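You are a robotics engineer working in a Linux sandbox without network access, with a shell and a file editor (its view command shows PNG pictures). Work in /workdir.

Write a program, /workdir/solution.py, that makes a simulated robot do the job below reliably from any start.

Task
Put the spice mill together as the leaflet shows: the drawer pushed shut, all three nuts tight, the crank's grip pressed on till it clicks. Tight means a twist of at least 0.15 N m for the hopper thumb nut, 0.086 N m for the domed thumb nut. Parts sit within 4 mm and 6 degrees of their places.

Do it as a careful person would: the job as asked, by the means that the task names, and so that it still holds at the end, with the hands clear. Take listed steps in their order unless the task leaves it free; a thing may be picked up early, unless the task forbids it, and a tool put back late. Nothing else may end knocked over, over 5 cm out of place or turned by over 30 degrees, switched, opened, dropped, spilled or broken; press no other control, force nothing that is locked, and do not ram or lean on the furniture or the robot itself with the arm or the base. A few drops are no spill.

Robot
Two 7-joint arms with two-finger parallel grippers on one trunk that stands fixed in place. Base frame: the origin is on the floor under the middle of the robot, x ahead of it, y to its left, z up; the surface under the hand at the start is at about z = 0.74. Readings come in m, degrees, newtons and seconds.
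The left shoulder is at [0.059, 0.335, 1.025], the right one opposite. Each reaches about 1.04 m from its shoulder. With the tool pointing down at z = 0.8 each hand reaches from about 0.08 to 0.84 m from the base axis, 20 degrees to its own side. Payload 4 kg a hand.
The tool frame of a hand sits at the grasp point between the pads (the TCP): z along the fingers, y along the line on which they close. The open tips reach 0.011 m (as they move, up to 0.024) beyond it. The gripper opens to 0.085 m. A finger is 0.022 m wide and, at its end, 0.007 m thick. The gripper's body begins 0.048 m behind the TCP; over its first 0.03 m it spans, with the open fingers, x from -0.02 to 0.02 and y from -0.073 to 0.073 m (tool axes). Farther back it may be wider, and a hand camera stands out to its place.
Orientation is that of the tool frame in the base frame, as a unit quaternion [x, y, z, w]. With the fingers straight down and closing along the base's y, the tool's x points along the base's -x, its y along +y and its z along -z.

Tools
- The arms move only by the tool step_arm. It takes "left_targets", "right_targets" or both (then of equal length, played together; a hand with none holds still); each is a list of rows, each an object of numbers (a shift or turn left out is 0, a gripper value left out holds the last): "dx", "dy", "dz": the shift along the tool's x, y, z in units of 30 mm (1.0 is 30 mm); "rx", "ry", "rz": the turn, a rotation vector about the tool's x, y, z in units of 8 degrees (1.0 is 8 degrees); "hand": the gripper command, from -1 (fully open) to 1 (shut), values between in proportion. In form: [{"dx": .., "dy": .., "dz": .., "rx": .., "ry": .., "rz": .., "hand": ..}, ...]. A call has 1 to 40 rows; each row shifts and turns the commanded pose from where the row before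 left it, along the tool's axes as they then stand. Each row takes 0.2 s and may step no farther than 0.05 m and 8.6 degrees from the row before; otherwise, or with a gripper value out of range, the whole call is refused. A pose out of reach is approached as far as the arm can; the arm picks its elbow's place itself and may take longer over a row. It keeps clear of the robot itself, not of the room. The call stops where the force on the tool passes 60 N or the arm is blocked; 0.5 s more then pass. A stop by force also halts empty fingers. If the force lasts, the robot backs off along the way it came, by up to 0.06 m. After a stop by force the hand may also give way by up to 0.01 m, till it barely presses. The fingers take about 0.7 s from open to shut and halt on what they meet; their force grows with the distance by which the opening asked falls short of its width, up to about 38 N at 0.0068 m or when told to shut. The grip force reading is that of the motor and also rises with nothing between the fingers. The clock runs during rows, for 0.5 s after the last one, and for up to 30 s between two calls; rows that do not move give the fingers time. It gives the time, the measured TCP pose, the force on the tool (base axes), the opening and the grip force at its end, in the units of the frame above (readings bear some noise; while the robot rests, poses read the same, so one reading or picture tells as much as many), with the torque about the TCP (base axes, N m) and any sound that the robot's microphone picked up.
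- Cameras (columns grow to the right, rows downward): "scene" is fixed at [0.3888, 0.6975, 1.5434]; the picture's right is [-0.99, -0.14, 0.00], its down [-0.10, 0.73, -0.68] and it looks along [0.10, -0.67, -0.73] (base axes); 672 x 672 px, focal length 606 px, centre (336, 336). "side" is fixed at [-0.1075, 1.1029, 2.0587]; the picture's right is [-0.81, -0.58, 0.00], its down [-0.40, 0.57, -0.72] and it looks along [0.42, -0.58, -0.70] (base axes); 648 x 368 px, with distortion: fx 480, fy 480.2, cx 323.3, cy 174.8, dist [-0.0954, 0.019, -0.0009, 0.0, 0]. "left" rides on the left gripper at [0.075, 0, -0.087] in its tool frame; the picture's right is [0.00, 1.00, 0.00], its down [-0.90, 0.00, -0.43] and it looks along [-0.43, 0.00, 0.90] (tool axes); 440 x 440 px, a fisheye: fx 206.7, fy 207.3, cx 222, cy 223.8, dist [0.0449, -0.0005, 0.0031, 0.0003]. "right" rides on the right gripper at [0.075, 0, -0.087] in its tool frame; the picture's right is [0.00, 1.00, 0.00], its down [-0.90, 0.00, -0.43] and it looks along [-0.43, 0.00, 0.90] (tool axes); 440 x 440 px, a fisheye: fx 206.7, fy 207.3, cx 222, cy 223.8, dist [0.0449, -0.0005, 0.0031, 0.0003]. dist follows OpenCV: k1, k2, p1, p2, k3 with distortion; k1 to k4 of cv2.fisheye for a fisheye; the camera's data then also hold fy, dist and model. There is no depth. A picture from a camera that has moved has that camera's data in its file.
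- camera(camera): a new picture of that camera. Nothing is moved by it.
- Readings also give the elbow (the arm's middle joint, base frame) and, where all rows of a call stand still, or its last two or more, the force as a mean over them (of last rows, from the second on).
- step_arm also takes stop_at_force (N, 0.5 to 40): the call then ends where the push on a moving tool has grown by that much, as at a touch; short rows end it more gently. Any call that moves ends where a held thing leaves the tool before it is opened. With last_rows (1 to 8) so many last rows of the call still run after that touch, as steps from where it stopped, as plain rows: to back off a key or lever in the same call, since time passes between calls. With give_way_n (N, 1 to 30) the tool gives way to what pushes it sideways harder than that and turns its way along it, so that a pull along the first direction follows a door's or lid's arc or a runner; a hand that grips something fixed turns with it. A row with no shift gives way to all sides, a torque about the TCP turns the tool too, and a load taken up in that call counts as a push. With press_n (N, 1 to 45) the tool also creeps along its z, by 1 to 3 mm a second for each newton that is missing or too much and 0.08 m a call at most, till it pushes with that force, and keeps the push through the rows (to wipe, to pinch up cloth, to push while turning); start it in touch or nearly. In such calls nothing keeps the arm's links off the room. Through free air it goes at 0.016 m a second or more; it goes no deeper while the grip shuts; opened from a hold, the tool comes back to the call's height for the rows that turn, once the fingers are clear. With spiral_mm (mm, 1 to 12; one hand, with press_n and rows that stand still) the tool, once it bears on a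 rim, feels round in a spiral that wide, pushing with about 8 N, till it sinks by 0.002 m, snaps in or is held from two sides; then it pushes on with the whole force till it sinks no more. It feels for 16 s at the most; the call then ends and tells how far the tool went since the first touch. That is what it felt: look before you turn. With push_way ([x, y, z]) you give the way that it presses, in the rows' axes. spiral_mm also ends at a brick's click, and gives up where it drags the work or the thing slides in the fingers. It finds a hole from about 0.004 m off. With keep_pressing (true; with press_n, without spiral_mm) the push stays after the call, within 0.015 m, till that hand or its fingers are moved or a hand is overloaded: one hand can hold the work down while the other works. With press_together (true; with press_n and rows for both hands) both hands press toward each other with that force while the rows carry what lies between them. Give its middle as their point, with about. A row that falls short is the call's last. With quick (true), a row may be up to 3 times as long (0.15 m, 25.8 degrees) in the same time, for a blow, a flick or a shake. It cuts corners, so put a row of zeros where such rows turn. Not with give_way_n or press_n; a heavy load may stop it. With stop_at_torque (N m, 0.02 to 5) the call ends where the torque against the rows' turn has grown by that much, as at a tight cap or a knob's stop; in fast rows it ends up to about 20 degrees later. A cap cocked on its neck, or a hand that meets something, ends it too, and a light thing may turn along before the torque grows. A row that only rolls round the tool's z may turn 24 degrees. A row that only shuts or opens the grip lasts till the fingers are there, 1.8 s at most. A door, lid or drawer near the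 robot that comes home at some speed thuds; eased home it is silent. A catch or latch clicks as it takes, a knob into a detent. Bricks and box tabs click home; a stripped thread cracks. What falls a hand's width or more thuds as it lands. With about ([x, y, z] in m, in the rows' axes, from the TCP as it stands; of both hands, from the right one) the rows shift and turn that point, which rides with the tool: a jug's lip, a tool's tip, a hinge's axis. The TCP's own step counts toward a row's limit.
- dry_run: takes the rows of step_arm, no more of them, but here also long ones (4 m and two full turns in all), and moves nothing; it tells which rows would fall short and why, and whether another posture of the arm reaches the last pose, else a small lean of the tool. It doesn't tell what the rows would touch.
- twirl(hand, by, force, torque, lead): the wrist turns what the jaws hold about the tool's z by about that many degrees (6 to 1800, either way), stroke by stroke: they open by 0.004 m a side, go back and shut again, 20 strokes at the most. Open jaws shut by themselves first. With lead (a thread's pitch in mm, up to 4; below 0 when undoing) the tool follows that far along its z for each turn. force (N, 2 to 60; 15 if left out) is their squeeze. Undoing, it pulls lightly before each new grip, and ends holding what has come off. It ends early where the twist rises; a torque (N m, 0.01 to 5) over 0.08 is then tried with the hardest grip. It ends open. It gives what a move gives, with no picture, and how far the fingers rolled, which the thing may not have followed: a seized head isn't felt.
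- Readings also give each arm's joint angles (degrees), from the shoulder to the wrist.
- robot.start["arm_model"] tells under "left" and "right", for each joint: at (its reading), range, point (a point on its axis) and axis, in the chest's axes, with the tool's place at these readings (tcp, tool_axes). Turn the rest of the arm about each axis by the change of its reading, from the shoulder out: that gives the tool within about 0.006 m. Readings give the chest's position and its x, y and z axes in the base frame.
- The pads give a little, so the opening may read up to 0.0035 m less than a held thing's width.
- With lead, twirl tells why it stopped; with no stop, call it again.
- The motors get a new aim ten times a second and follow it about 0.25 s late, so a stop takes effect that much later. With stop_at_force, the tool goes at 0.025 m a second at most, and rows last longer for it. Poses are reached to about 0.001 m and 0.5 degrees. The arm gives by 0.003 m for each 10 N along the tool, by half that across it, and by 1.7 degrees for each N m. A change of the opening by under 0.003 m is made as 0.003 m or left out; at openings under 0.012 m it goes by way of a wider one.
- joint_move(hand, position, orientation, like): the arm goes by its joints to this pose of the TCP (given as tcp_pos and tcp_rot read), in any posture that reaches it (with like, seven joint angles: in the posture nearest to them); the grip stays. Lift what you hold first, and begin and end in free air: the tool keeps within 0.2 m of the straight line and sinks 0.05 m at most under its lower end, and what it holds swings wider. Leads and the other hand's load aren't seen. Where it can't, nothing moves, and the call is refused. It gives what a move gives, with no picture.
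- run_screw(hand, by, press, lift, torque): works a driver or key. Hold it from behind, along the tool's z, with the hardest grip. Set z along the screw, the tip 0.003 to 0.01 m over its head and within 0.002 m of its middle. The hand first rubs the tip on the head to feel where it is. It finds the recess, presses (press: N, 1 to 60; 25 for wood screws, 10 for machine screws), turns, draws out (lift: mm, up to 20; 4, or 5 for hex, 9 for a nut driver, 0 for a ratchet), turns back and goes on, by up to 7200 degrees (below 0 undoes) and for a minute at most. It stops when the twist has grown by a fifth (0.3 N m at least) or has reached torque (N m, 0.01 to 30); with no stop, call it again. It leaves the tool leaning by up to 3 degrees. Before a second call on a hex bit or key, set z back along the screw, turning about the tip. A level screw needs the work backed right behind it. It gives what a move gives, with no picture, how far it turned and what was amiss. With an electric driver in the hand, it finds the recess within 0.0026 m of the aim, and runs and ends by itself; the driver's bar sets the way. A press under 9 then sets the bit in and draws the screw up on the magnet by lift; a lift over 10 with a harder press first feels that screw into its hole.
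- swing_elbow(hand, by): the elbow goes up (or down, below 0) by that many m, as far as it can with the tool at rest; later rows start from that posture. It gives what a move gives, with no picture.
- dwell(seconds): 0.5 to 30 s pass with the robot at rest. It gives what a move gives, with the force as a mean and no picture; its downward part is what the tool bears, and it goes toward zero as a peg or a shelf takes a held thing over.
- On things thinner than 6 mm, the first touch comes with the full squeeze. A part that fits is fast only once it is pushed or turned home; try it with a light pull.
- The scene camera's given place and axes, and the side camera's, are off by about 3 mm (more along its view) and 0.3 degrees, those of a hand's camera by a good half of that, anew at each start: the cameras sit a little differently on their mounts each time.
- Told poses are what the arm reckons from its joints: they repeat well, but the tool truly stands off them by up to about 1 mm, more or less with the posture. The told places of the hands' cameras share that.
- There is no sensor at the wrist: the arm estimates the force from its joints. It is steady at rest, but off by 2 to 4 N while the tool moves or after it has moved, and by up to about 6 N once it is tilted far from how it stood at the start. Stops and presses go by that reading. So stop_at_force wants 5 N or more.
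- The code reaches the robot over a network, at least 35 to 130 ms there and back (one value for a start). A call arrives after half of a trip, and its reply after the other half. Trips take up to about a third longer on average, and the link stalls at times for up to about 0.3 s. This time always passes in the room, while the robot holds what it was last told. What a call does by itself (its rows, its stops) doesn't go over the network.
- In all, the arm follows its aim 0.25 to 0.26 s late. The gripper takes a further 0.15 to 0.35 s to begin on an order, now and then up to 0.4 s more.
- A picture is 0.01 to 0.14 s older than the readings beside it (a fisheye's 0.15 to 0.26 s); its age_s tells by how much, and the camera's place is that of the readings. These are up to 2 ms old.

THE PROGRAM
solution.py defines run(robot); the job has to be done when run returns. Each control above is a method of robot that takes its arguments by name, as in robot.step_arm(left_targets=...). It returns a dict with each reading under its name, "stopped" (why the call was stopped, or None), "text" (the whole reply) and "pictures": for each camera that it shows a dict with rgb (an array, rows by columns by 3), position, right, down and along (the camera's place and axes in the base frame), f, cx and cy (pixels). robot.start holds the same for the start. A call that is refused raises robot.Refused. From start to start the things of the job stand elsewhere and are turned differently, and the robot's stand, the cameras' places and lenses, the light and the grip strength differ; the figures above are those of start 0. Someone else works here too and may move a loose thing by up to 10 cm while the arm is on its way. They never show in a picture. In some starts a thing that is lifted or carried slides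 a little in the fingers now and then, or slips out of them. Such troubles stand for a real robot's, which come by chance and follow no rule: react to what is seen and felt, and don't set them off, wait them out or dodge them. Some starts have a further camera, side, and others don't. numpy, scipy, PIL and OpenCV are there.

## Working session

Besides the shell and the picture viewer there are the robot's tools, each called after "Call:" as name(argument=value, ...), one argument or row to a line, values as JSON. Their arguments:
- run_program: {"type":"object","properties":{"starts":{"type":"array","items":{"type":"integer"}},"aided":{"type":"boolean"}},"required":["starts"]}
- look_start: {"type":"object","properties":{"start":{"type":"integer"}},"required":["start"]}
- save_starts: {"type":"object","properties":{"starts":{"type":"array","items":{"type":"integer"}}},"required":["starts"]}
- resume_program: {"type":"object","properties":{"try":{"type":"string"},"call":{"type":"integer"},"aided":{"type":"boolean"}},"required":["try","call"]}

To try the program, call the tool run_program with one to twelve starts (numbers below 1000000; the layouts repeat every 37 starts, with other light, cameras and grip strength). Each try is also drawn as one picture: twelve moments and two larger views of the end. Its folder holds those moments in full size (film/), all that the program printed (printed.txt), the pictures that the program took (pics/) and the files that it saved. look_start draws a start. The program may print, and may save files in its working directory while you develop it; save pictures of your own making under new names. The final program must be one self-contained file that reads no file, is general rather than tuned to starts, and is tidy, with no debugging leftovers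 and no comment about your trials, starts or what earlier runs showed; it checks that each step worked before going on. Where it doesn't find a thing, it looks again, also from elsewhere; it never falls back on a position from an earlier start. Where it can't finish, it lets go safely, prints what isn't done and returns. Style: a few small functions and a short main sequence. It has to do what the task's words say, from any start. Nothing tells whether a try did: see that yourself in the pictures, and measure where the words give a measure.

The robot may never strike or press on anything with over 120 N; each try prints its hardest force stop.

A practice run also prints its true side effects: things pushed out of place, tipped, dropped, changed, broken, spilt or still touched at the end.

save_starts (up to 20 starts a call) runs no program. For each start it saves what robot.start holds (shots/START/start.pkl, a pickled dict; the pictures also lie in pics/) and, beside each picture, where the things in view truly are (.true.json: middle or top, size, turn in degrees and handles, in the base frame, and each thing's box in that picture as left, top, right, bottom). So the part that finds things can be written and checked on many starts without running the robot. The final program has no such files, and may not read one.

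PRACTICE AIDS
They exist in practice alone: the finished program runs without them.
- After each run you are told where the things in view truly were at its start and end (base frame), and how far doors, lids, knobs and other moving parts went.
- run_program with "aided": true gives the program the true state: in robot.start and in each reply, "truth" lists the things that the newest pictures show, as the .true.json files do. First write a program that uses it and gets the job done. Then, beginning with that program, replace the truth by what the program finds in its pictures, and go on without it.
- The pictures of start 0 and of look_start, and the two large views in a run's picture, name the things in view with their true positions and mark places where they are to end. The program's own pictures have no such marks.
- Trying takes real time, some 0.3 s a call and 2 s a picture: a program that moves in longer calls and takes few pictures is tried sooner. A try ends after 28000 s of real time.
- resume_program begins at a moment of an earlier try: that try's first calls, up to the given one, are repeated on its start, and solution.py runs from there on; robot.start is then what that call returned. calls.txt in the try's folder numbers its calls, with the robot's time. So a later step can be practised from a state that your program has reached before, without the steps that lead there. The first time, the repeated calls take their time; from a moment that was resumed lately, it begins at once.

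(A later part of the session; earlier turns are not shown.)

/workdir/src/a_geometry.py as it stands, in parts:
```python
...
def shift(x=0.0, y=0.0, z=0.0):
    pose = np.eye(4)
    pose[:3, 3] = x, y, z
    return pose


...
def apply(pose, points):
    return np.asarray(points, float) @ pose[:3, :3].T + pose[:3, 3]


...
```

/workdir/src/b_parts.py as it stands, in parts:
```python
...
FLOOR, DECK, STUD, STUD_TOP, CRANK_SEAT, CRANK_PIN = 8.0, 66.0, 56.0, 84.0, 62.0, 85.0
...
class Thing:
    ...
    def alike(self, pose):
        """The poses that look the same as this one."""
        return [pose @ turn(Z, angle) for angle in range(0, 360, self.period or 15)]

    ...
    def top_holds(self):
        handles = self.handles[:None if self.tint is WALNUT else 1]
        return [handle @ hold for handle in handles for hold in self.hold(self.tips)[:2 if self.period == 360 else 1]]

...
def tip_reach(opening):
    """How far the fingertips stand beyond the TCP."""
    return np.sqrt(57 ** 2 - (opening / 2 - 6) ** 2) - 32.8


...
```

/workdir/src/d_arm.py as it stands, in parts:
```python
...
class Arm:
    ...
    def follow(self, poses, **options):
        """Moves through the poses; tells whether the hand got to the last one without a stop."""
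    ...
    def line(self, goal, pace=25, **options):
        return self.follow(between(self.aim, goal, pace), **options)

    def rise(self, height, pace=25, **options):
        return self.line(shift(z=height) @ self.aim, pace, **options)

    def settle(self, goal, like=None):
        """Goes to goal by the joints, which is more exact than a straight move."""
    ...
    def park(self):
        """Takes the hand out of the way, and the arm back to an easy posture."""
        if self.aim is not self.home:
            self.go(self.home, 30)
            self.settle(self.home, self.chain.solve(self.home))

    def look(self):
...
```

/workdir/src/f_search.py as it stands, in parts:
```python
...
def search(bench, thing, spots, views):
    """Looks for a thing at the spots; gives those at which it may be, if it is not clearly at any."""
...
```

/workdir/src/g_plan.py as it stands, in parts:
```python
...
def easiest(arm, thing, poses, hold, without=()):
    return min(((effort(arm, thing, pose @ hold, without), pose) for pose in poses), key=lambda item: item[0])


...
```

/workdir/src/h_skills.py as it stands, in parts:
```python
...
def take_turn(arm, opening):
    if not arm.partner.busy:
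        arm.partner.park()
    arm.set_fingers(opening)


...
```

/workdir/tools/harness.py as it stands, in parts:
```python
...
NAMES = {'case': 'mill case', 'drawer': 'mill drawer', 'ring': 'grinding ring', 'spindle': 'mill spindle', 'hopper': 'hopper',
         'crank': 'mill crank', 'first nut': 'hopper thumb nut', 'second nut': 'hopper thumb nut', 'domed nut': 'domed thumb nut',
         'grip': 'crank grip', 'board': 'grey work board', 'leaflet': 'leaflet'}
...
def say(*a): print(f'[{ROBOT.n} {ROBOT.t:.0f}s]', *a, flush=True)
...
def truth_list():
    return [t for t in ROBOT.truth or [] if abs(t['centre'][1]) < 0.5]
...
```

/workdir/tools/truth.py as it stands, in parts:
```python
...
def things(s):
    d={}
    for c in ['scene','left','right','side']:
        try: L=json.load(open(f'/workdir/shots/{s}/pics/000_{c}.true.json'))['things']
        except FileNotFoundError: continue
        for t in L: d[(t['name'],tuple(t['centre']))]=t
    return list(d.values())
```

```bash
cd /workdir; sed -n '/STEP set the crank on/,$p' runs/028_start35/log.txt | cut -c1-170; grep -n twirl runs/028_start35/calllog.txt | cut -c1-260
```

```text
[346 869s] STEP set the crank on
[351 875s] confirm case 0.91 moved [-0.5  1.4  0. ] 0.1 err [ 0.1 -0.6  0.4] tilt 0 dyaw 0.1 
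[351 875s] reseat spindle [-0.3  0.3 66. ] yaw -45.0 tilt 0.0 support 0.51 125 err [ 0.1 -0.2 -0.3] tilt 0 yaw 85.0
[363 891s] confirm case 0.92 moved [ 0.1 -0.   0. ] 0.0 err [ 0.2 -0.6  0.4] tilt 0 dyaw 0.1 
[363 891s] reseat spindle [ 0.9 -0.5 66. ] yaw -45.0 tilt 0.0 support 0.57 128 err [ 0.4 -0.5 -0.3] tilt 0 yaw 49.0
[363 891s] pick crank left [ 366.1 -138.1  760. ] yaw -86.9 tilt 0.0
[372 909s] confirm crank 0.85 moved [-0.5 -0.7 -0. ] 0.2 err [-0.7 -0.8 -0.2] tilt 0 dyaw 0.3 
[374 912s] confirm crank 0.84 moved [ 0.1 -0.   0. ] 0.1 err [-0.7 -0.8 -0.2] tilt 0 dyaw 0.2 
[378 917s] in hand crank [-0.2  0.1 -0. ] [-0.  0.  0.] support 0.68 235 w 22.0 err [-0.5 -0.6 -0.2] tilt 0 dyaw 0.2
[380 919s] in hand crank [ 0.1  0.  -0.1] [-0.   0.7  0. ] support 0.73 235 w 22.0 err [-0.9 -1.4  0.4] tilt 0 dyaw 0.3
[384 926s] in hand crank [0. 0. 0.] [0.  0.1 0. ] support 0.72 234 w 22.0 err [-0.3 -0.4 -0.2] tilt 1 dyaw 0.1
[384 926s] confirm case 0.85 moved [-0.5  0.7 -0. ] 0.0 err [-0.3  0.1  0.4] tilt 0 dyaw 0.1 
[386 928s] in hand crank [-0. -0.  0.] [0.  0.1 0. ] support 0.71 233 w 22.0 err [-0.4 -0.6 -0.1] tilt 1 dyaw 0.1
[386 928s] confirm case 0.82 moved [-0.5 -0.4 -0. ] 0.0 err [-0.8 -0.3  0.4] tilt 0 dyaw 0.1 
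[390 933s] in hand crank [-0.   0.  -0.1] [ 0.  -0.1 -0. ] support 0.71 234 w 22.0 err [-0.1  0.1 -0.2] tilt 1 dyaw 0.1
[390 933s] confirm case 0.80 moved [ 0.3 -0.3 -0. ] 0.1 err [-0.4 -0.6  0.4] tilt 0 dyaw 0.2 
[392 937s] leave crank at [-0.1 -0.6 -0.3] yaw -0.1 tilt 0.3 to 73
[395 940s] confirm case 0.86 moved [-0.   0.5 -0. ] 0.0 err [-0.5 -0.1  0.4] tilt 0 dyaw 0.1 
[395 940s] left crank credit 0.50 err [-2.3 -1.2  2.8] tilt 5 dyaw 0.1
[395 940s] checkpoint 09
[395 940s] STEP tighten the domed nut
[395 940s] pick domed nut right [ 440.4 -297.3  752. ] yaw -150.1 tilt 0.0
[404 955s] confirm domed nut 0.87 moved [0. 0. 0.] 0.0 err [-0.6 -0.5  0.7] tilt 0 yaw 103.0 
[406 956s] confirm domed nut 0.85 moved [-0.1 -0.2  0. ] 0.0 err [-0.7 -0.7  0.7] tilt 0 yaw 103.0 
[410 961s] in hand domed nut [-0.1 -0.  -0. ] [-0. -0.  0.] support 0.72 70 w 23.2 err [-0.7 -0.8  0.7] tilt 0 yaw 103.0
[412 963s] in hand domed nut [ 0.   0.  -0.4] [-0.  0.  0.] support 0.74 70 w 23.2 err [-1.3 -1.1  0.8] tilt 0 yaw 103.0
[416 968s] in hand domed nut [ 0. -0.  0.] [-0.  0.  0.] support 0.59 70 w 23.2 err [-0.2 -1.4  1. ] tilt 0 yaw 122.0
[416 968s] confirm case 0.91 moved [ 0.7 -0.5  0. ] 0.0 err [ 0.3 -0.6  0.4] tilt 0 dyaw 0.1 
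[418 971s] in hand domed nut [ 0.  -0.   0.1] [-0.  0.  0.] support 0.68 70 w 23.2 err [-0.5 -1.   0.5] tilt 0 yaw 122.0
[418 971s] confirm case 0.90 moved [ 0.2 -0.1 -0. ] 0.0 err [ 0.4 -0.8  0.4] tilt 0 dyaw 0.1 
[420 974s] leave domed nut at [-0.1 -0.1  0.8] yaw 0.0 tilt 0.1
[423 977s] confirm case 0.93 moved [-0.3  0.1  0. ] 0.1 err [ 0.1 -0.7  0.4] tilt 0 dyaw 0.0 
[423 977s] left domed nut credit 0.69 err [-0.7 -1.5  0.2] tilt 0 yaw 122.0
[428 983s] confirm case 0.84 moved [-0.5 -0.  -0. ] 0.0 err [-0.4 -0.7  0.4] tilt 0 dyaw 0.0 
[428 983s] reseat crank [  1.8   0.2 128. ] yaw 136.9 tilt 0.0 support 0.54 309 err [-1.4 -0.7  2.8] tilt 4 dyaw 1.9
[443 1011s] confirm domed nut 0.80 moved [1.  0.2 0. ] 0.0 err [-0.2 -1.4  0.2] tilt 0 yaw 122.0 
[445 1013s] confirm domed nut 0.68 moved [-0.2 -0.4  0. ] 0.0 err [-0.4 -1.8  0.2] tilt 0 yaw 122.0 
[461 1236s] checkpoint 10
[461 1236s] STEP press the grip on
[466 1244s] confirm case 0.78 moved [-1.5  1.4 -0. ] 0.2 err [-0.9  0.7  0.4] tilt 0 dyaw 0.3 
[466 1244s] reseat crank [  1.7   0.  128. ] yaw 136.1 tilt 0.0 support 0.62 294 err [-0.8  0.4 -0.2] tilt 0 dyaw 0.3
[466 1244s] plan_move grip right from [629.6 -15.  748.9] yaw -99.9 tilt 75.1 to -102 to [ 503.5 -144.9  761.2] yaw -140.0 tilt 80.0 to -140 leans 5 0 2s
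[466 1244s] pick grip right [629.6 -15.  748.9] yaw -99.9 tilt 75.1 to -102
[475 1265s] confirm grip 0.71 moved [-0.2  1.   0.1] 1.1 err [ 0.2 -0.3  1.4] tilt 77 yaw 12.0 
[477 1267s] confirm grip 0.70 moved [0.1 0.2 0. ] 0.6 err [ 0.3 -0.1  1.3] tilt 77 yaw 12.0 
[481 1272s] in hand grip [ 0.1 -0.1 -0. ] [ 0.  0. -0.] support 0.57 111 w 26.8 err [ 0.4 -0.   1.3] tilt 77 yaw 12.0
[483 1273s] in hand grip [ 0.   0.  -0.2] [0.  0.1 0. ] support 0.60 111 w 26.8 err [ 0.4 -0.6  1.1] tilt 77 yaw 12.0
[487 1280s] in hand grip [ 0.  -0.  -0.1] [ 0.   0.1 -0. ] support 0.69 111 w 26.8 err [-0.5 -0.7  0.7] tilt 81 yaw -34.0
[492 1286s] confirm grip 0.74 moved [0.4 0.2 0. ] 1.2 err [-0.7 -1.3  0.6] tilt 77 yaw -27.0 
[492 1286s] plan_move grip left from [ 503.9 -144.7  761.2] yaw -140.2 tilt 78.9 to -140 to [ 489.9 -156.9  752. ] yaw 40.0 tilt 0.0 leans 39 40 2s
[492 1286s] pick grip left [ 503.9 -144.7  761.2] yaw -140.2 tilt 78.9 to -140
[501 1305s] confirm grip 0.78 moved [-1.6 -1.3 -0.3] 0.8 err [-2.4 -2.4  0.5] tilt 77 yaw -27.0 
[503 1307s] confirm grip 0.81 moved [-0.1 -0.1 -0.2] 0.9 err [-2.5 -2.3  0.5] tilt 77 yaw -27.0 
[507 1311s] in hand grip [-0.2  0.   0.2] [ 0. -0.  0.] support 0.62 40 w 26.8 err [-2.3 -2.2 -0.5] tilt 77 yaw -25.0
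[509 1313s] in hand grip [ 0.1 -0.   0.2] [-0.  -0.1 -0. ] support 0.67 40 w 26.8 err [-2.4 -1.7 -0.2] tilt 77 yaw -25.0
[513 1321s] in hand grip [-1.   0.   1.2] [-0. -0.  0.] support 0.78 41 w 26.8 err [-0.6  0.3 -0.5] tilt 0 yaw -165.0
[518 1327s] confirm grip 0.93 moved [-0.  -0.3 -0. ] 0.0 err [-1.1  0.1  0.2] tilt 0 yaw -165.0 
[518 1327s] pick grip left [ 489.9 -157.2  752. ] yaw 115.0 tilt 0.0
[523 1336s] confirm grip 0.83 moved [ 0.2 -0.9  0. ] 0.0 err [-1.2 -1.   0.2] tilt 0 yaw -165.0 
[525 1337s] confirm grip 0.83 moved [0.1 0.  0. ] 0.0 err [-1.1 -1.   0.2] tilt 0 yaw -165.0 
[529 1342s] in hand grip [-0.2 -0.1 -0. ] [0. 0. 0.] support 0.70 68 w 26.4 err [-1.4 -0.9  0.2] tilt 0 yaw -165.0
[531 1344s] in hand grip [ 0.   0.  -0.1] [0. 0. 0.] support 0.69 68 w 26.4 err [-0.8 -0.8  0.4] tilt 0 yaw -165.0
[535 1350s] in hand grip [ 0.  -0.   0.1] [0. 0. 0.] support 0.74 68 w 26.4 err [-0.2 -1.3  0.4] tilt 0 yaw -141.0
[535 1350s] confirm case 0.78 moved [ 2.2 -2.  -0. ] 0.0 err [ 1.3 -1.3  0.4] tilt 0 dyaw 0.3 
[537 1352s] in hand grip [ 0.  -0.   0.1] [0. 0. 0.] support 0.72 68 w 26.4 err [-0.6 -1.2  0.2] tilt 0 yaw -141.0
[537 1352s] confirm case 0.76 moved [ 0.1  0.4 -0. ] 0.0 err [ 1.4 -0.9  0.4] tilt 0 dyaw 0.3 
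[541 1357s] in hand grip [ 0. -0.  0.] [0. 0. 0.] support 0.68 68 w 26.4 err [-0.1 -0.8  1. ] tilt 0 yaw -141.0
[541 1357s] confirm case 0.78 moved [-0.2 -0.3 -0. ] 0.0 err [ 1.1 -1.2  0.4] tilt 0 dyaw 0.3 
[545 1361s] in hand grip [ 0. -0. -0.] [ 0.  0. -0.] support 0.72 68 w 26.4 err [-0.6 -0.9  0.2] tilt 0 yaw -141.0
[545 1361s] confirm case 0.75 moved [ 0.1  0.1 -0. ] 0.1 err [ 1.3 -1.1  0.4] tilt 0 dyaw 0.2 
[549 1365s] in hand grip [ 0. -0. -0.] [ 0.  0. -0.] support 0.71 68 w 26.4 err [-1.  -1.2 -0.2] tilt 0 yaw -141.0
[549 1365s] confirm case 0.76 moved [-0.1 -0.1 -0. ] 0.0 err [ 1.1 -1.2  0.4] tilt 0 dyaw 0.2 
[553 1369s] in hand grip [ 0. -0. -0.] [0. 0. 0.] support 0.70 68 w 26.4 err [-0.6 -0.6  0.9] tilt 0 yaw -141.0
[553 1369s] confirm case 0.78 moved [ 0.1  0.  -0. ] 0.0 err [ 1.2 -1.2  0.4] tilt 0 dyaw 0.2 
[557 1373s] in hand grip [ 0. -0. -0.] [-0.  0. -0.] support 0.70 68 w 26.4 err [-0.8 -1.   0.9] tilt 0 yaw -141.0
[557 1373s] confirm case 0.76 moved [-0.1  0.1 -0. ] 0.0 err [ 1.1 -1.1  0.4] tilt 0 dyaw 0.2 
[561 1377s] in hand grip [ 0. -0.  0.] [ 0.  0. -0.] support 0.73 68 w 26.4 err [-0.8 -1.2  0.5] tilt 0 yaw -141.0
[561 1377s] confirm case 0.76 moved [-0.1 -0.3 -0. ] 0.0 err [ 1.  -1.3  0.4] tilt 0 dyaw 0.2 
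[565 1381s] in hand grip [ 0. -0. -0.] [0. 0. 0.] support 0.69 68 w 26.4 err [-0.6 -1.2  0.4] tilt 0 yaw -141.0
[565 1381s] confirm case 0.75 moved [-0.1  0.4 -0. ] 0.0 err [ 0.9 -0.9  0.4] tilt 0 dyaw 0.2 
[569 1385s] in hand grip [ 0. -0. -0.] [ 0.  0. -0.] support 0.69 68 w 26.4 err [-0.  -0.9  0.5] tilt 0 yaw -141.0
[569 1385s] confirm case 0.76 moved [ 0.2 -0.2 -0. ] 0.0 err [ 1.1 -1.1  0.4] tilt 0 dyaw 0.2 
[571 1388s] leave grip at [-0.3 -2.2 -2. ] yaw 0.1 tilt 0.2
[574 1392s] confirm case 0.78 moved [ 0.3 -0.1 -0. ] 0.2 err [ 1.4 -1.2  0.4] tilt 0 dyaw 0.3 
[574 1392s] left grip credit 0.15 err [-2.8 -3.   4.2] tilt 3 yaw -139.0
[574 1392s] checkpoint 11
[574 1392s] STEP see that the drawer is still shut
[579 1400s] confirm case 0.71 moved [-1.4 -0.5 -0. ] 0.2 err [-0.  -1.7  0.4] tilt 0 dyaw 0.2 
[579 1400s] drawer out -1 err [-0.  -1.5  0.1] tilt 0 dyaw 0.2
[579 1400s] checkpoint 12
[585 1411s] END
229:302 497.8 twirl {'hand': 'right', 'by': 720, 'lead': 1.0, 'force': 15, 'torque': 0.2} p=[536.5 -58.9 859.3] w=32.8 F=[1.2, 2.5, 3.3] T=[-0.26, 0.06, 0.14] j=[ 36  42  10  80  -8  59 -65]  [('fingers rolled', 720.0), ('strokes', 6)]
230:303 557.1 twirl {'hand': 'right', 'by': 720, 'lead': 1.0, 'force': 15, 'torque': 0.2} p=[536.4 -58.1 857.8] w=32.4 F=[2.6, 4.7, 0.6] T=[-0.39, 0.2, 0.11] j=[ 35  43  10  79  -8  60 -65]  [('fingers rolled', 720.0), ('strokes', 6)]
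231:304 623.4 twirl {'hand': 'right', 'by': 720, 'lead': 1.0, 'force': 15, 'torque': 0.2} p=[537.3 -58.3 856.3] w=32.4 F=[0.5, 3.6, 1.7] T=[-0.28, 0.02, 0.13] j=[25 44 -9 78  8 60  1] the twist at the wrist rose to the torque asked for [('fingers rolled', 687.
232:305 634.9 twirl {'hand': 'right', 'by': 120, 'lead': 1.0, 'force': 15, 'torque': 0.2} p=[537.3 -58.3 856.4] w=32.4 F=[1.5, 4.5, 2.6] T=[-0.34, -0.09, 0.15] j=[25 44 -8 78  7 60 -1] the twist at the wrist rose to the torque asked for [('fingers rolled', 1.0
260:342 732.0 twirl {'hand': 'right', 'by': 720, 'lead': 1.0, 'force': 15, 'torque': 0.2} p=[419.5  45.  859.3] w=32.8 F=[1.0, 3.8, 2.0] T=[-0.48, 0.2, 0.2] j=[  62   41   28   87  -22   57 -130]  [('fingers rolled', 720.0), ('strokes', 5)]
261:343 790.7 twirl {'hand': 'right', 'by': 720, 'lead': 1.0, 'force': 15, 'torque': 0.2} p=[419.4  44.2 858. ] w=33.6 F=[1.0, 2.8, 4.7] T=[-0.2, 0.09, 0.1] j=[  62   41   28   88  -21   56 -131]  [('fingers rolled', 720.0), ('strokes', 5)]
262:344 855.6 twirl {'hand': 'right', 'by': 720, 'lead': 1.0, 'force': 15, 'torque': 0.2} p=[419.6  45.4 855.8] w=32.4 F=[-0.6, 2.0, 0.2] T=[-0.1, -0.09, 0.11] j=[ 52  39  10  87  -9  54 -77] the twist at the wrist rose to the torque asked for [('fingers rolle
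263:345 867.5 twirl {'hand': 'right', 'by': 120, 'lead': 1.0, 'force': 15, 'torque': 0.2} p=[419.4  45.5 855.8] w=32.4 F=[-0.6, 3.4, 2.9] T=[-0.28, -0.1, 0.13] j=[ 52  39  11  87 -10  54 -80] the twist at the wrist rose to the torque asked for [('fingers rolle
348:450 1069.3 twirl {'hand': 'right', 'by': 720, 'lead': 1.0, 'force': 15, 'torque': 0.15} p=[477.2  -6.9 923.3] w=35.2 F=[2.8, 3.6, 2.8] T=[-0.43, 0.49, 0.09] j=[  64   41   47   81  -31   71 -176]  [('fingers rolled', 720.0), ('strokes', 5)]
349:451 1127.9 twirl {'hand': 'right', 'by': 720, 'lead': 1.0, 'force': 15, 'torque': 0.15} p=[477.   -6.1 921.9] w=35.6 F=[0.7, 2.1, 2.0] T=[-0.11, -0.08, 0.06] j=[  65   42   49   81  -31   72 -175]  [('fingers rolled', 720.0), ('strokes', 5)]
350:452 1186.4 twirl {'hand': 'right', 'by': 720, 'lead': 1.0, 'force': 15, 'torque': 0.15} p=[476.   -4.9 921.3] w=35.6 F=[1.7, 3.5, 4.3] T=[-0.34, 0.19, 0.13] j=[  66   43   50   81  -32   72 -175]  [('fingers rolled', 720.0), ('strokes', 5)]
351:453 1211.5 twirl {'hand': 'right', 'by': 720, 'lead': 1.0, 'force': 15, 'torque': 0.15} p=[477.8  -5.  921.2] w=35.6 F=[3.0, 3.5, 3.5] T=[-0.26, 0.41, 0.11] j=[38 36  0 79  1 65 -9] the twist at the wrist rose to the torque asked for [('fingers rolled', 37
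352:454 1223.3 twirl {'hand': 'right', 'by': 120, 'lead': 1.0, 'force': 15, 'torque': 0.15} p=[477.3  -4.8 921.2] w=35.6 F=[-0.2, 2.5, 3.2] T=[-0.24, -0.03, 0.25] j=[ 39  36   2  79  -1  65 -17] the twist at the wrist rose to the torque asked for [('fingers ro
```

```bash
cd /workdir; cat runs/028*/calllog.txt | grep -oE "\[\('[a-z_ ]+'" | sort | uniq -c; grep -hiE "sound|thud|click" runs/028*/calllog.txt | cut -c1-300 | head; ls runs/028_start35 | grep -v '^v0'; tail -3 runs/028_start35/calls.txt
```

```text
     99 [('fingers rolled'
calllog.txt
calls.txt
ck_01.pkl
ck_02.pkl
ck_03.pkl
ck_04.pkl
ck_05.pkl
ck_06.pkl
ck_07.pkl
ck_08.pkl
ck_09.pkl
ck_10.pkl
ck_11.pkl
ck_12.pkl
film
film.png
log.txt
pics
printed.txt
solution.py
583 1409.3 s step_arm
584 1410.3 s joint_move
585 1411.2 s joint_move
```

View /workdir/runs/028_start35/film.png

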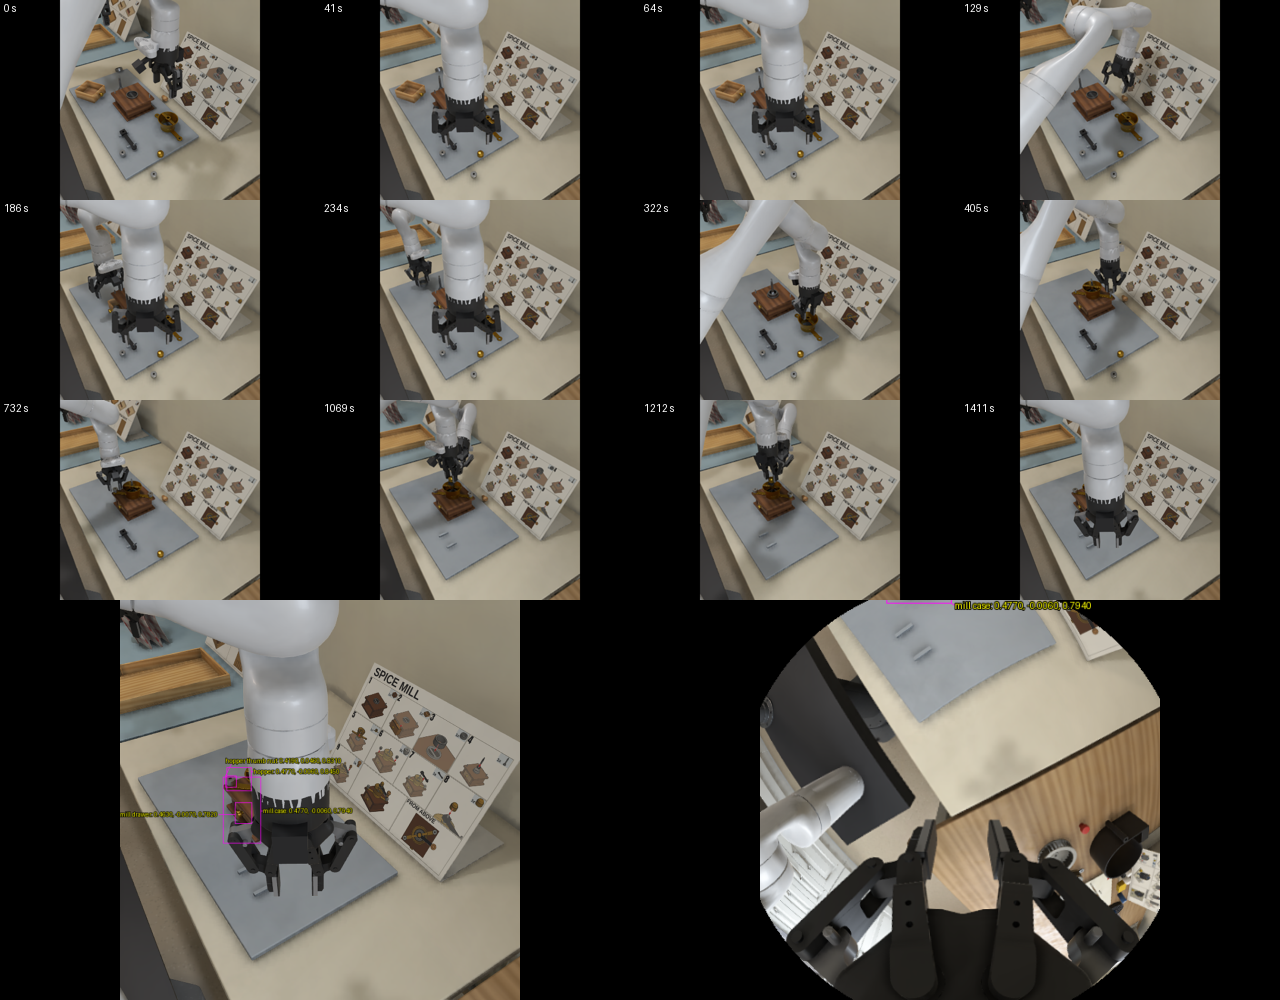

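```bash
cd /workdir; cat > exp/click.py <<'EOF'
def tr(n):
    x=[t for t in truth_list() if t['name']==NAMES[n]]
    return [(np.array(t['centre'])*1000,t['tilt'],t['yaw']) for t in x]
def main(bench, left):
    grip, crank = bench.things['grip'], bench.things['crank']
    arm = bench.arms[0]
    take_turn(arm, 0)
    top = apply(crank.pose, (CRANK_PIN, 0, 6 + 36))
    _, pose = easiest(arm, grip, grip.alike(grip.pose), grip.top_holds()[0])
    tool = pose @ grip.top_holds()[0]
    tool[:3, 3] = top + (tip_reach(0) + 8) * Z
    arm.line(tool, 10); arm.settle(tool); arm.look()
    say(tr('grip'), tr('crank'), tr('domed nut'))
    arm.line(shift(z=-20) @ tool, 2, stop_at_force=5)
    say(arm.reply['text'])
    for f in (6, 10, 14, 18, 22, 26, 30, 34):
        arm.follow([arm.aim] * 10, press_n=f)
        t = arm.reply['text']
        say(f, arm.pose[:3, 3] - top - tip_reach(0) * Z, arm.reply[arm.name + '_ft_force'], arm.stopped, t[:150], '...', t[-250:])
        arm.look(); say(tr('grip'), tr('crank'), tr('domed nut'), tr('case'))
        if re.search('click|sound|heard', t): say(t); break
    arm.rise(30, 5); arm.look(); say(tr('grip'), tr('crank'), tr('domed nut'), tr('case'))
    arm.park()
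EOF
./b click runs/028_start35/ck_11.pkl
```

```text
1743 lines
```

Call:
resume_program(
  try="028_start35",
  call=574,
  aided=true,
)

```text
start 35: the program ran to its end; ended at 1422 s after 19 calls; force stops 0; side effects: none; picture: runs/029_start35/film.png
truly, at the start (base frame, m): mill case middle [0.474, -0.006, 0.794], turned -87.0 degrees; mill drawer middle [0.344, 0.167, 0.774], turned 33.0 degrees; grinding ring middle [0.54, 0.309, 0.756], turned 105.0 degrees; mill spindle middle [0.476, 0.134, 0.795], turned 99.0 degrees; hopper middle [0.54, -0.193, 0.779], turned -87.0 degrees; mill crank middle [0.369, -0.18, 0.77], turned -87.0 degrees; hopper thumb nut middle [0.324, -0.225, 0.76], turned 41.0 degrees; hopper thumb nut middle [0.38, -0.353, 0.748], turned -160.0 degrees; domed thumb nut middle [0.441, -0.297, 0.762], turned 103.0 degrees; crank grip middle [0.626, -0.031, 0.752], turned 12.0 degrees; leaflet middle [0.766, -0.142, 0.873], turned -87.0 degrees; grey work board middle [0.439, -0.008, 0.75], turned -87.0 degrees
truly, at the end (base frame, m): mill case middle [0.477, -0.006, 0.794], turned -87.0 degrees; mill drawer middle [0.463, -0.007, 0.782], turned -87.0 degrees; grinding ring middle [0.477, -0.007, 0.826], turned -45.0 degrees; mill spindle middle [0.477, -0.006, 0.862], turned 42.0 degrees; hopper middle [0.477, -0.006, 0.845], turned -42.0 degrees; mill crank middle [0.506, 0.027, 0.888], turned 48.0 degrees; hopper thumb nut middle [0.535, -0.058, 0.831], turned 19.0 degrees; hopper thumb nut middle [0.419, 0.046, 0.831], turned -147.0 degrees; domed thumb nut middle [0.479, -0.004, 0.903], turned 42.0 degrees; crank grip middle [0.535, 0.059, 0.9], turned -139.0 degrees
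```

```bash
cd /workdir; cat runs/029_start35/log.txt | cut -c1-900
```

```text
[578 1397s] [(array([536.,  59., 901.]), 3, -139.0)] [(array([506.,  27., 888.]), 3, 48.0)] [(array([479.,  -4., 903.]), 3, 42.0)]
[579 1400s] time: 1400.1
left_tcp_pos: [0.5338, 0.0556, 0.9429]
left_tcp_rot: [0.938, -0.348, 0.0, 0.0]
left_ft_force: [-1.1, 2.1, 2.4]
left_wrist_torque: [-0.44, -0.15, 0.15]
left_grip_width: 0.0
left_gripper_force: 32.3
left_joint angles: [14.0, 40.6, -30.5, 72.4, 20.3, 72.3, -3.9]
left_elbow: [0.3249, 0.27, 1.346]
right_tcp_pos: [0.3301, -0.42, 1.0403]
right_tcp_rot: [0.867, 0.498, 0.0, 0.001]
right_ft_force: [2.1, 4.7, 1.6]
right_wrist_torque: [-0.58, 0.26, 0.11]
right_grip_width: 0.0376
right_gripper_force: 0.0
right_joint angles: [-30.3, -1.8, -11.3, 109.4, -0.3, 72.3, 78.8]
right_elbow: [0.0449, -0.3279, 1.4451]
left joints allow a turn about the tool's z of: [200.0, -220.0]
chest position: [0.0001, -0.0, 1.0249]
chest axes: [[1.0, 0.0, 0.0], [0.0, 1.0, 0.0], [0.0, 0.0, 1.0]]
stopped in row 9 (left hand): the force on the tool changed by as much as was asked; the commanded pose now lies on the row's line, as far along as the tool got
[580 1403s] 6 [-0.4 -0.5 -3.4] [0.0, 1.7, 5.4] None time: 1402.8
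left_tcp_pos: [0.5331, 0.0555, 0.9425]
left_tcp_rot: [0.938, -0.348, 0.001, 0.0]
left_ft_force: [0.0, 1.7, 5.4]
left_mean force: [-0.21,  ... , -1.8, -11.3, 109.4, -0.3, 72.3, 78.8]
right_elbow: [0.0449, -0.3279, 1.4451]
left joints allow a turn about the tool's z of: [200.0, -220.0]
chest position: [-0.0, -0.0, 1.0249]
chest axes: [[1.0, 0.0, 0.0001], [0.0, 1.0, 0.0], [-0.0001, 0.0, 1.0]]
[581 1403s] [(array([535.,  59., 901.]), 3, -139.0)] [(array([506.,  27., 888.]), 3, 48.0)] [(array([479.,  -4., 903.]), 3, 42.0)] [(array([477.,  -6., 794.]), 0, -87.0)]
[582 1406s] 10 [ 0.3 -1.  -4.2] [-0.6, 0.9, 10.9] None time: 1405.9
left_tcp_pos: [0.5338, 0.055, 0.9417]
left_tcp_rot: [0.938, -0.348, 0.003, 0.0]
left_ft_force: [-0.6, 0.9, 10.9]
left_mean force: [-0.5,  ... , -1.8, -11.3, 109.4, -0.3, 72.3, 78.8]
right_elbow: [0.0449, -0.3279, 1.4451]
left joints allow a turn about the tool's z of: [200.0, -220.0]
chest position: [-0.0, -0.0, 1.0249]
chest axes: [[1.0, 0.0, 0.0002], [0.0, 1.0, 0.0], [-0.0002, 0.0, 1.0]]
[583 1406s] [(array([536.,  58., 900.]), 2, -140.0)] [(array([507.,  26., 888.]), 4, 48.0)] [(array([479.,  -4., 903.]), 4, 42.0)] [(array([477.,  -6., 794.]), 0, -87.0)]
[584 1409s] 14 [ 0.5 -1.5 -4.5] [-0.5, 1.2, 13.7] None time: 1409.0
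left_tcp_pos: [0.534, 0.0545, 0.9414]
left_tcp_rot: [0.938, -0.348, 0.004, 0.0]
left_ft_force: [-0.5, 1.2, 13.7]
left_mean force: [-0.71, ... 1.8, -11.3, 109.4, -0.3, 72.3, 78.8]
right_elbow: [0.0449, -0.3279, 1.4451]
left joints allow a turn about the tool's z of: [200.0, -220.0]
chest position: [-0.0001, -0.0, 1.0249]
chest axes: [[1.0, 0.0, 0.0002], [0.0, 1.0, 0.0], [-0.0002, 0.0, 1.0]]
[585 1409s] [(array([537.,  58., 900.]), 1, -140.0)] [(array([507.,  26., 888.]), 4, 47.0)] [(array([479.,  -4., 903.]), 4, 41.0)] [(array([477.,  -6., 794.]), 0, -87.0)]
[586 1412s] 18 [ 1.2 -0.7 -5.3] [0.2, 1.5, 18.0] None time: 1412.1
left_tcp_pos: [0.5347, 0.0553, 0.9406]
left_tcp_rot: [0.938, -0.348, 0.006, 0.0]
left_ft_force: [0.2, 1.5, 18.0]
left_mean force: [0.06,  ... 109.4, -0.3, 72.3, 78.8]
right_elbow: [0.0449, -0.3279, 1.4451]
left joints allow a turn about the tool's z of: [200.0, -220.0]
chest position: [-0.0002, -0.0, 1.0249]
chest axes: [[1.0, 0.0, 0.0003], [0.0, 1.0, 0.0], [-0.0003, 0.0, 1.0]]
heard: snap
[587 1412s] [(array([537.,  58., 899.]), 3, -140.0)] [(array([507.,  26., 888.]), 4, 47.0)] [(array([479.,  -4., 903.]), 4, 41.0)] [(array([477.,  -6., 794.]), 0, -87.0)]
[587 1412s] time: 1412.1
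left_tcp_pos: [0.5347, 0.0553, 0.9406]
left_tcp_rot: [0.938, -0.348, 0.006, 0.0]
left_ft_force: [0.2, 1.5, 18.0]
left_mean force: [0.06, 1.39, 17.35]
left_wrist_torque: [-0.3, 0.02, 0.07]
left_grip_width: 0.0
left_gripper_force: 33.1
left_joint angles: [13.9, 40.4, -30.4, 73.3, 20.5, 71.0, -4.0]
left_elbow: [0.324, 0.2709, 1.3472]
right_tcp_pos: [0.3298, -0.42, 1.0404]
right_tcp_rot: [0.867, 0.498, 0.0, 0.001]
right_ft_force: [2.0, 4.6, 1.7]
right_mean force: [2.04, 4.66, 1.62]
right_wrist_torque: [-0.56, 0.25, 0.11]
right_grip_width: 0.0376
right_gripper_force: 0.1
right_joint angles: [-30.3, -1.8, -11.3, 109.4, -0.3, 72.3, 78.8]
right_elbow: [0.0449, -0.3279, 1.4451]
left joints allow a turn about the tool's z of: [200.0, -220.0]
chest position: [-0.0002, -0.0, 1.0249]
chest axes: [[1.0, 0.0, 0.0003], [0.0, 1.0, 0.0], [-0.0003, 0.0, 1.0]]
heard: snap
[589 1415s] [(array([535.,  59., 900.]), 3, -139.0)] [(array([506.,  27., 888.]), 3, 48.0)] [(array([479.,  -4., 903.]), 3, 42.0)] [(array([477.,  -6., 794.]), 0, -87.0)]
[593 1422s] END
```

```bash
cd /workdir; grep '^586' runs/029_start35/calllog.txt | cut -c1-300; for s in 27 30 1 5 2 3; do echo "== $s"; grep -E "reseat spindle|TROUBLE the crank|leave crank" runs/028_start$s/log.txt | cut -c1-130 | head -20; done
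```

```text
586 1412.1 step_arm {'left_targets': 10, 'press_n': 18} p=[534.7  55.3 940.6] w=0.0 F=[0.2, 1.5, 18.0] T=[-0.3, 0.02, 0.07] j=[ 14  40 -30  73  20  71  -4]  [('heard', 'snap')]
== 27
[311 823s] reseat spindle [-0.4  0.9 66. ] yaw -45.0 tilt 0.0 support 0.46 129 err [ 0.3  0.1 -0.3] tilt 0 yaw -67.0
[319 832s] reseat spindle [ 0.2  0.8 66. ] yaw -60.0 tilt 0.0 support 0.51 121 err [ 0.3 -0.2 -0.3] tilt 0 yaw -61.0
[398 921s] TROUBLE the crank did not go down on its seat ['fit_crank', 'mount', 'lower']
[451 982s] reseat spindle [ 0.5  0.8 66. ] yaw -60.0 tilt 0.0 support 0.62 118 err [ 0.1 -0.9 -0.3] tilt 0 yaw -61.0
[459 990s] reseat spindle [ 0.4  0.8 66. ] yaw -60.0 tilt 0.0 support 0.57 119 err [ 0.2 -0.7 -0.3] tilt 0 yaw -61.0
[538 1080s] TROUBLE the crank did not go down on its seat ['fit_crank', 'mount', 'lower']
[591 1143s] reseat spindle [-0.1  0.6 66. ] yaw -60.0 tilt 0.0 support 0.50 122 err [ 0.1 -0.5 -0.3] tilt 0 yaw -60.0
[599 1151s] reseat spindle [ 0.1  0.3 66. ] yaw -60.0 tilt 0.0 support 0.63 123 err [-0.2 -0.7 -0.3] tilt 0 yaw -61.0
[678 1242s] TROUBLE the crank did not go down on its seat ['fit_crank', 'mount', 'lower']
[731 1302s] reseat spindle [-0.   0.7 66. ] yaw -60.0 tilt 0.0 support 0.58 120 err [ 0.4 -0.5 -0.3] tilt 0 yaw -61.0
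[739 1310s] reseat spindle [ 0.2  1.1 66. ] yaw -60.0 tilt 0.0 support 0.57 119 err [ 0.6  0.3 -0.3] tilt 0 yaw -61.0
[818 1397s] TROUBLE the crank did not go down on its seat ['fit_crank', 'mount', 'lower']
[871 1456s] reseat spindle [-0.  1. 66.] yaw -60.0 tilt 0.0 support 0.58 119 err [ 0.5 -0.6 -0.3] tilt 0 yaw -61.0
[879 1465s] reseat spindle [ 0.2  0.7 66. ] yaw -60.0 tilt 0.0 support 0.59 120 err [ 0.4 -0.8 -0.3] tilt 0 yaw -61.0
[958 1552s] TROUBLE the crank did not go down on its seat ['fit_crank', 'mount', 'lower']
[1011 1612s] reseat spindle [ 0.6  0.5 66. ] yaw -60.0 tilt 0.0 support 0.56 118 err [ 0.3 -0.4 -0.3] tilt 0 yaw -61.0
[1019 1621s] reseat spindle [ 0.5  0.6 66. ] yaw -60.0 tilt 0.0 support 0.52 118 err [ 0.3 -0.5 -0.3] tilt 0 yaw -61.0
[1060 1672s] leave crank at [-0.8  0.6 -0.5] yaw -0.4 tilt 0.2
== 30
[408 972s] reseat spindle [ 0.  -0.8 66. ] yaw -75.0 tilt 0.0 support 0.61 129 err [-0.6  0.1 -0.3] tilt 0 yaw 124.0
[420 987s] reseat spindle [ 0.4 -0.5 66. ] yaw 45.0 tilt 0.0 support 0.59 122 err [-0.5  0.8 -0.3] tilt 0 yaw 62.0
[499 1078s] TROUBLE the crank did not go down on its seat ['fit_crank', 'mount', 'lower']
[552 1141s] reseat spindle [ 0.2 -0.4 66. ] yaw 45.0 tilt 0.0 support 0.53 123 err [-1.6  0.7 -1.3] tilt 2 yaw 62.0
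[560 1150s] reseat spindle [-0.2 -0.3 66. ] yaw 45.0 tilt 0.0 support 0.59 123 err [-0.   0.8 -0.3] tilt 0 yaw 62.0
[593 1191s] leave crank at [-0.2 -0.4  0. ] yaw -0.2 tilt 0.2
== 1
[345 865s] reseat spindle [ 0.5  0.  66. ] yaw -120.0 tilt 0.0 support 0.49 124 err [ 0.3  0.7 -0.3] tilt 0 yaw -131.0
[353 874s] reseat spindle [ 0.4  0.2 66. ] yaw -120.0 tilt 0.0 support 0.66 125 err [ 0.4  0.  -0.3] tilt 0 yaw -120.0
[428 955s] TROUBLE the crank did not go down on its seat ['fit_crank', 'mount', 'lower']
[481 1021s] reseat spindle [ 0.7  0.6 66. ] yaw -120.0 tilt 0.0 support 0.50 122 err [-0.4 -0.4 -0.3] tilt 0 yaw -119.0
[489 1030s] reseat spindle [ 1.   1.1 66. ] yaw -30.0 tilt 0.0 support 0.54 118 err [-0.  -0.7 -0.3] tilt 0 yaw -119.0
[510 1064s] leave crank at [-0.  -0.3  0.2] yaw 0.1 tilt 0.2
== 5
[395 937s] reseat spindle [ 0.2 -0.4 66. ] yaw -0.0 tilt 0.0 support 0.48 133 err [-0.3 -0.1 -0.3] tilt 0 yaw -110.0
[403 946s] reseat spindle [-0.6 -0.2 66. ] yaw -45.0 tilt 0.0 support 0.57 123 err [-0.5  0.2 -0.3] tilt 0 yaw -98.0
[512 1090s] TROUBLE the crank did not go down on its seat ['fit_crank', 'mount', 'lower']
[569 1161s] reseat spindle [-0.5 -0.2 66. ] yaw -45.0 tilt 0.0 support 0.51 122 err [-0.8  0.8 -0.3] tilt 0 yaw -100.0
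[577 1169s] reseat spindle [-0.6  0.3 66. ] yaw 45.0 tilt 0.0 support 0.57 122 err [-0.2  0.5 -0.3] tilt 0 yaw -99.0
[598 1198s] leave crank at [-0.2  0.  -0.2] yaw -0.3 tilt 0.2
== 2
[405 903s] reseat spindle [ 0.2  0.3 66. ] yaw -135.0 tilt 0.0 support 0.56 137 err [ 0.   0.  -0.3] tilt 0 yaw 70.0
[413 911s] reseat spindle [-0.1 -0.  66. ] yaw -120.0 tilt 0.0 support 0.65 125 err [-0.2  0.2 -0.3] tilt 0 yaw 59.0
[451 966s] TROUBLE the crank slipped out of the fingers ['fit_crank', 'mount', 'fetch', 'pick', 'rise', 'line', 'follow', 'check_l
[500 1031s] reseat spindle [ 0.3  0.6 66. ] yaw -120.0 tilt 0.0 support 0.56 118 err [-0.7  0.7 -0.3] tilt 0 yaw 59.0
[508 1040s] reseat spindle [ 0.8  0.1 66. ] yaw -30.0 tilt 0.0 support 0.58 125 err [-1.   0.1 -0.3] tilt 0 yaw 60.0
[523 1061s] TROUBLE the crank slipped out of the fingers ['fit_crank', 'mount', 'lower', 'go', 'follow', 'check_load']
[572 1131s] reseat spindle [ 1.   0.1 66. ] yaw -30.0 tilt 0.0 support 0.54 127 err [-1.  -0.2 -0.3] tilt 0 yaw 60.0
[580 1140s] reseat spindle [ 0.8 -0.  66. ] yaw -30.0 tilt 0.0 support 0.57 127 err [-1.2  0.2 -0.3] tilt 0 yaw 60.0
[669 1261s] TROUBLE the crank slipped out of the fingers ['fit_crank', 'mount', 'lower', 'go', 'follow', 'check_load']
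[718 1328s] reseat spindle [ 1.2  0.2 66. ] yaw -30.0 tilt 0.0 support 0.56 125 err [-0.9 -0.1 -0.3] tilt 0 yaw 60.0
[726 1336s] reseat spindle [ 1. -0. 66.] yaw -30.0 tilt 0.0 support 0.52 127 err [-0.   0.2 -0.3] tilt 0 yaw 60.0
[777 1416s] leave crank at [0.  0.5 0.3] yaw -0.1 tilt 0.2
== 3
[480 1041s] reseat spindle [ 1.1  0.3 66. ] yaw -165.0 tilt 0.0 support 0.49 132 err [-0.6  0.9 -0.3] tilt 0 yaw -162.0
[492 1055s] reseat spindle [ 1.2  0.6 66. ] yaw -45.0 tilt 0.0 support 0.60 121 err [-0.1  0.6 -0.3] tilt 0 yaw 164.0
[513 1088s] leave crank at [-0.2 -0.1  0.3] yaw 0.1 tilt 0.2
```

```bash
cd /workdir; sed -n '/^\[319 /,/^\[398 /p' runs/028_start27/log.txt | grep -v "confirm case" | cut -c1-150 | head -14; awk '$1>=336 && $1<=398 && /stop_at_force/' runs/028_start27/calllog.txt | cut -c1-170; echo; sed -n '/^\[1019 /,/^\[1063 /p' runs/028_start27/log.txt | grep -v "confirm case" | cut -c1-150 | tail -5;  awk '$1>=1036 && $1<=1060 && /stop_at_force/' runs/028_start27/calllog.txt | cut -c1-170
```

```text
[319 832s] reseat spindle [ 0.2  0.8 66. ] yaw -60.0 tilt 0.0 support 0.51 121 err [ 0.3 -0.2 -0.3] tilt 0 yaw -61.0
[319 832s] pick crank left [ 406.9 -142.7  760. ] yaw -90.8 tilt 0.0
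[328 849s] confirm crank 0.78 moved [ 0.7 -0.2 -0. ] 0.0 err [ 0.2 -0.1 -0.2] tilt 0 dyaw 0.2 
[330 851s] confirm crank 0.76 moved [-0.1  0.1 -0. ] 0.0 err [ 0.1  0.1 -0.2] tilt 0 dyaw 0.2 
[334 856s] in hand crank [ 0.4  0.2 -0. ] [-0.  0.  0.] support 0.64 239 w 22.0 err [ 0.2 -0.4 -0.2] tilt 0 dyaw 0.2
[336 857s] in hand crank [0.  0.  0.1] [0.  0.2 0. ] support 0.63 240 w 22.0 err [ 0.  -0.1 -0.2] tilt 0 dyaw 0.2
[340 862s] in hand crank [-0.1  0.   0.3] [-0.  -0.5  0. ] support 0.57 240 w 22.0 err [ 0.9  0.4 -1. ] tilt 0 dyaw 0.7
[342 864s] in hand crank [ 0.   0.  -0.1] [-0.   0.1  0. ] support 0.59 240 w 22.0 err [ 0.2  0.5 -1.2] tilt 0 dyaw 0.7
[346 870s] in hand crank [-0.  0. -0.] [ 0.  -0.1  0. ] support 0.55 240 w 22.0 err [ 0.8  0.  -1.2] tilt 0 dyaw 0.7
[350 873s] in hand crank [-0.   0.   0.1] [-0.  -0.2  0. ] support 0.58 240 w 22.0 err [ 0.5  0.2 -1.4] tilt 0 dyaw 0.7
[354 877s] in hand crank [ 0.   0.  -0.1] [-0.   0.2  0. ] support 0.57 240 w 22.0 err [ 0.2  0.1 -0.4] tilt 1 dyaw 0.6
[358 881s] in hand crank [-0.  0.  0.] [-0.   0.1  0. ] support 0.57 240 w 22.0 err [ 0.8  0.1 -1. ] tilt 0 dyaw 0.6
[362 885s] in hand crank [ 0.  0. -0.] [-0.   0.2  0. ] support 0.56 240 w 22.0 err [ 0.7  0.1 -0.8] tilt 0 dyaw 0.6
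[366 888s] in hand crank [-0.  -0.   0.1] [-0.  -0.1  0. ] support 0.59 240 w 22.0 err [ 0.2 -0.1 -1. ] tilt 0 dyaw 0.6
344 868.8 step_arm {'left_targets': 15, 'stop_at_force': 5} p=[526.5 -19.9 917.6] w=22.0 F=[1.2, 1.4, 2.3] T=[-0.18, 0.27, 0.13] j=[ 26  45 -23  66  17  72  14] stopped i
348 872.5 step_arm {'left_targets': 8, 'stop_at_force': 5} p=[526.3 -19.6 917.6] w=22.0 F=[2.3, 0.6, 3.8] T=[-0.07, 0.38, 0.04] j=[ 26  45 -23  66  17  72  14] stopped in
352 876.4 step_arm {'left_targets': 8, 'stop_at_force': 5} p=[526.7 -19.5 917.6] w=22.0 F=[0.1, 1.4, 0.6] T=[-0.22, 0.02, -0.01] j=[ 25  45 -23  67  17  71  14] stopped i
356 880.1 step_arm {'left_targets': 8, 'stop_at_force': 5} p=[528.  -19.7 917.6] w=22.0 F=[-0.3, 1.8, 0.9] T=[-0.21, -0.01, -0.02] j=[ 26  45 -23  66  17  72  14] stopped
360 884.0 step_arm {'left_targets': 8, 'stop_at_force': 5} p=[526.3 -18.6 917.5] w=22.0 F=[0.8, 0.4, 2.4] T=[0.01, 0.12, 0.01] j=[ 25  45 -23  66  17  72  14] stopped in 
364 887.6 step_arm {'left_targets': 8, 'stop_at_force': 5} p=[526.3 -19.9 917.6] w=22.0 F=[0.4, 0.8, 0.7] T=[-0.05, 0.1, 0.01] j=[ 26  45 -23  66  17  72  14] stopped in 
368 891.5 step_arm {'left_targets': 8, 'stop_at_force': 5} p=[526.5 -21.3 917.8] w=22.0 F=[-0.1, -0.7, 1.4] T=[0.2, 0.03, 0.02] j=[ 26  45 -23  66  17  72  14] stopped in
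372 895.5 step_arm {'left_targets': 8, 'stop_at_force': 5} p=[527.8 -20.7 917.7] w=22.0 F=[1.3, 0.7, 0.5] T=[0.02, 0.19, 0.0] j=[ 26  45 -23  66  17  72  14] stopped in r
376 899.2 step_arm {'left_targets': 8, 'stop_at_force': 5} p=[528.1 -20.3 917.6] w=22.0 F=[1.0, 1.6, 0.3] T=[-0.15, 0.13, 0.14] j=[ 26  45 -23  66  17  72  14] stopped in
380 903.2 step_arm {'left_targets': 8, 'stop_at_force': 5} p=[527.8 -19.1 917.6] w=22.0 F=[0.1, -0.8, 0.3] T=[0.27, 0.04, 0.02] j=[ 26  45 -23  66  16  72  14] stopped in
384 907.0 step_arm {'left_targets': 8, 'stop_at_force': 5} p=[526.7 -18.2 917.5] w=22.0 F=[-0.9, -0.8, 0.9] T=[0.18, -0.05, 0.02] j=[ 26  45 -23  66  16  72  14] stopped 
388 910.9 step_arm {'left_targets': 8, 'stop_at_force': 5} p=[525.2 -19.  917.6] w=22.0 F=[1.6, 1.8, 2.7] T=[-0.26, 0.35, 0.08] j=[ 26  45 -22  66  17  72  14] stopped in
392 914.6 step_arm {'left_targets': 8, 'stop_at_force': 5} p=[524.9 -19.7 917.5] w=22.0 F=[0.7, 1.7, 0.6] T=[-0.24, 0.26, 0.03] j=[ 26  45 -22  66  17  72  14] stopped in
396 918.4 step_arm {'left_targets': 8, 'stop_at_force': 5} p=[525.3 -21.  917.5] w=22.0 F=[0.3, 0.5, 1.2] T=[-0.01, 0.14, 0.04] j=[ 26  45 -22  66  17  72  14] stopped in

[1046 1658s] in hand crank [-0.1  0.  -0. ] [-0.  -0.4  0. ] support 0.62 239 w 22.0 err [ 0.5  0.4 -0.5] tilt 0 dyaw 0.4
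[1050 1661s] in hand crank [ 0.   0.  -0.1] [-0.   0.1  0. ] support 0.62 239 w 22.0 err [ 0.7 -0.2 -1.1] tilt 0 dyaw 0.3
[1054 1665s] in hand crank [-0. -0.  0.] [-0. -0.  0.] support 0.61 239 w 22.0 err [ 0.8  0.  -0.8] tilt 0 dyaw 0.3
[1058 1668s] in hand crank [-0.   0.  -0.1] [-0. -0. -0.] support 0.61 239 w 22.0 err [ 0.3  0.  -0.7] tilt 0 dyaw 0.3
[1060 1672s] leave crank at [-0.8  0.6 -0.5] yaw -0.4 tilt 0.2
1044 1656.7 step_arm {'left_targets': 14, 'stop_at_force': 5} p=[527.4 -21.  917.3] w=22.0 F=[1.7, 1.8, 0.5] T=[-0.19, 0.29, 0.12] j=[ 28  45 -18  65  14  72  16] stopped
1048 1660.5 step_arm {'left_targets': 8, 'stop_at_force': 5} p=[527.1 -21.1 917.3] w=22.0 F=[0.6, 1.4, 0.1] T=[-0.19, 0.18, 0.05] j=[ 28  45 -18  66  13  71  16] stopped 
1052 1664.2 step_arm {'left_targets': 8, 'stop_at_force': 5} p=[526.7 -22.1 917.6] w=22.0 F=[1.0, 1.6, 2.2] T=[-0.24, 0.23, -0.03] j=[ 28  45 -18  66  13  71  16] stopped
1056 1667.8 step_arm {'left_targets': 8, 'stop_at_force': 5} p=[527.8 -20.4 917.4] w=22.0 F=[0.8, -1.0, 0.8] T=[0.04, 0.2, -0.06] j=[ 28  45 -18  66  13  71  16] stopped 
1060 1672.5 step_arm {'left_targets': 8, 'stop_at_force': 5} p=[527.2 -20.  905.9] w=22.0 F=[1.7, 1.0, 1.3] T=[-0.16, 0.3, 0.08] j=[ 28  45 -18  67  13  69  16] stopped i
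```

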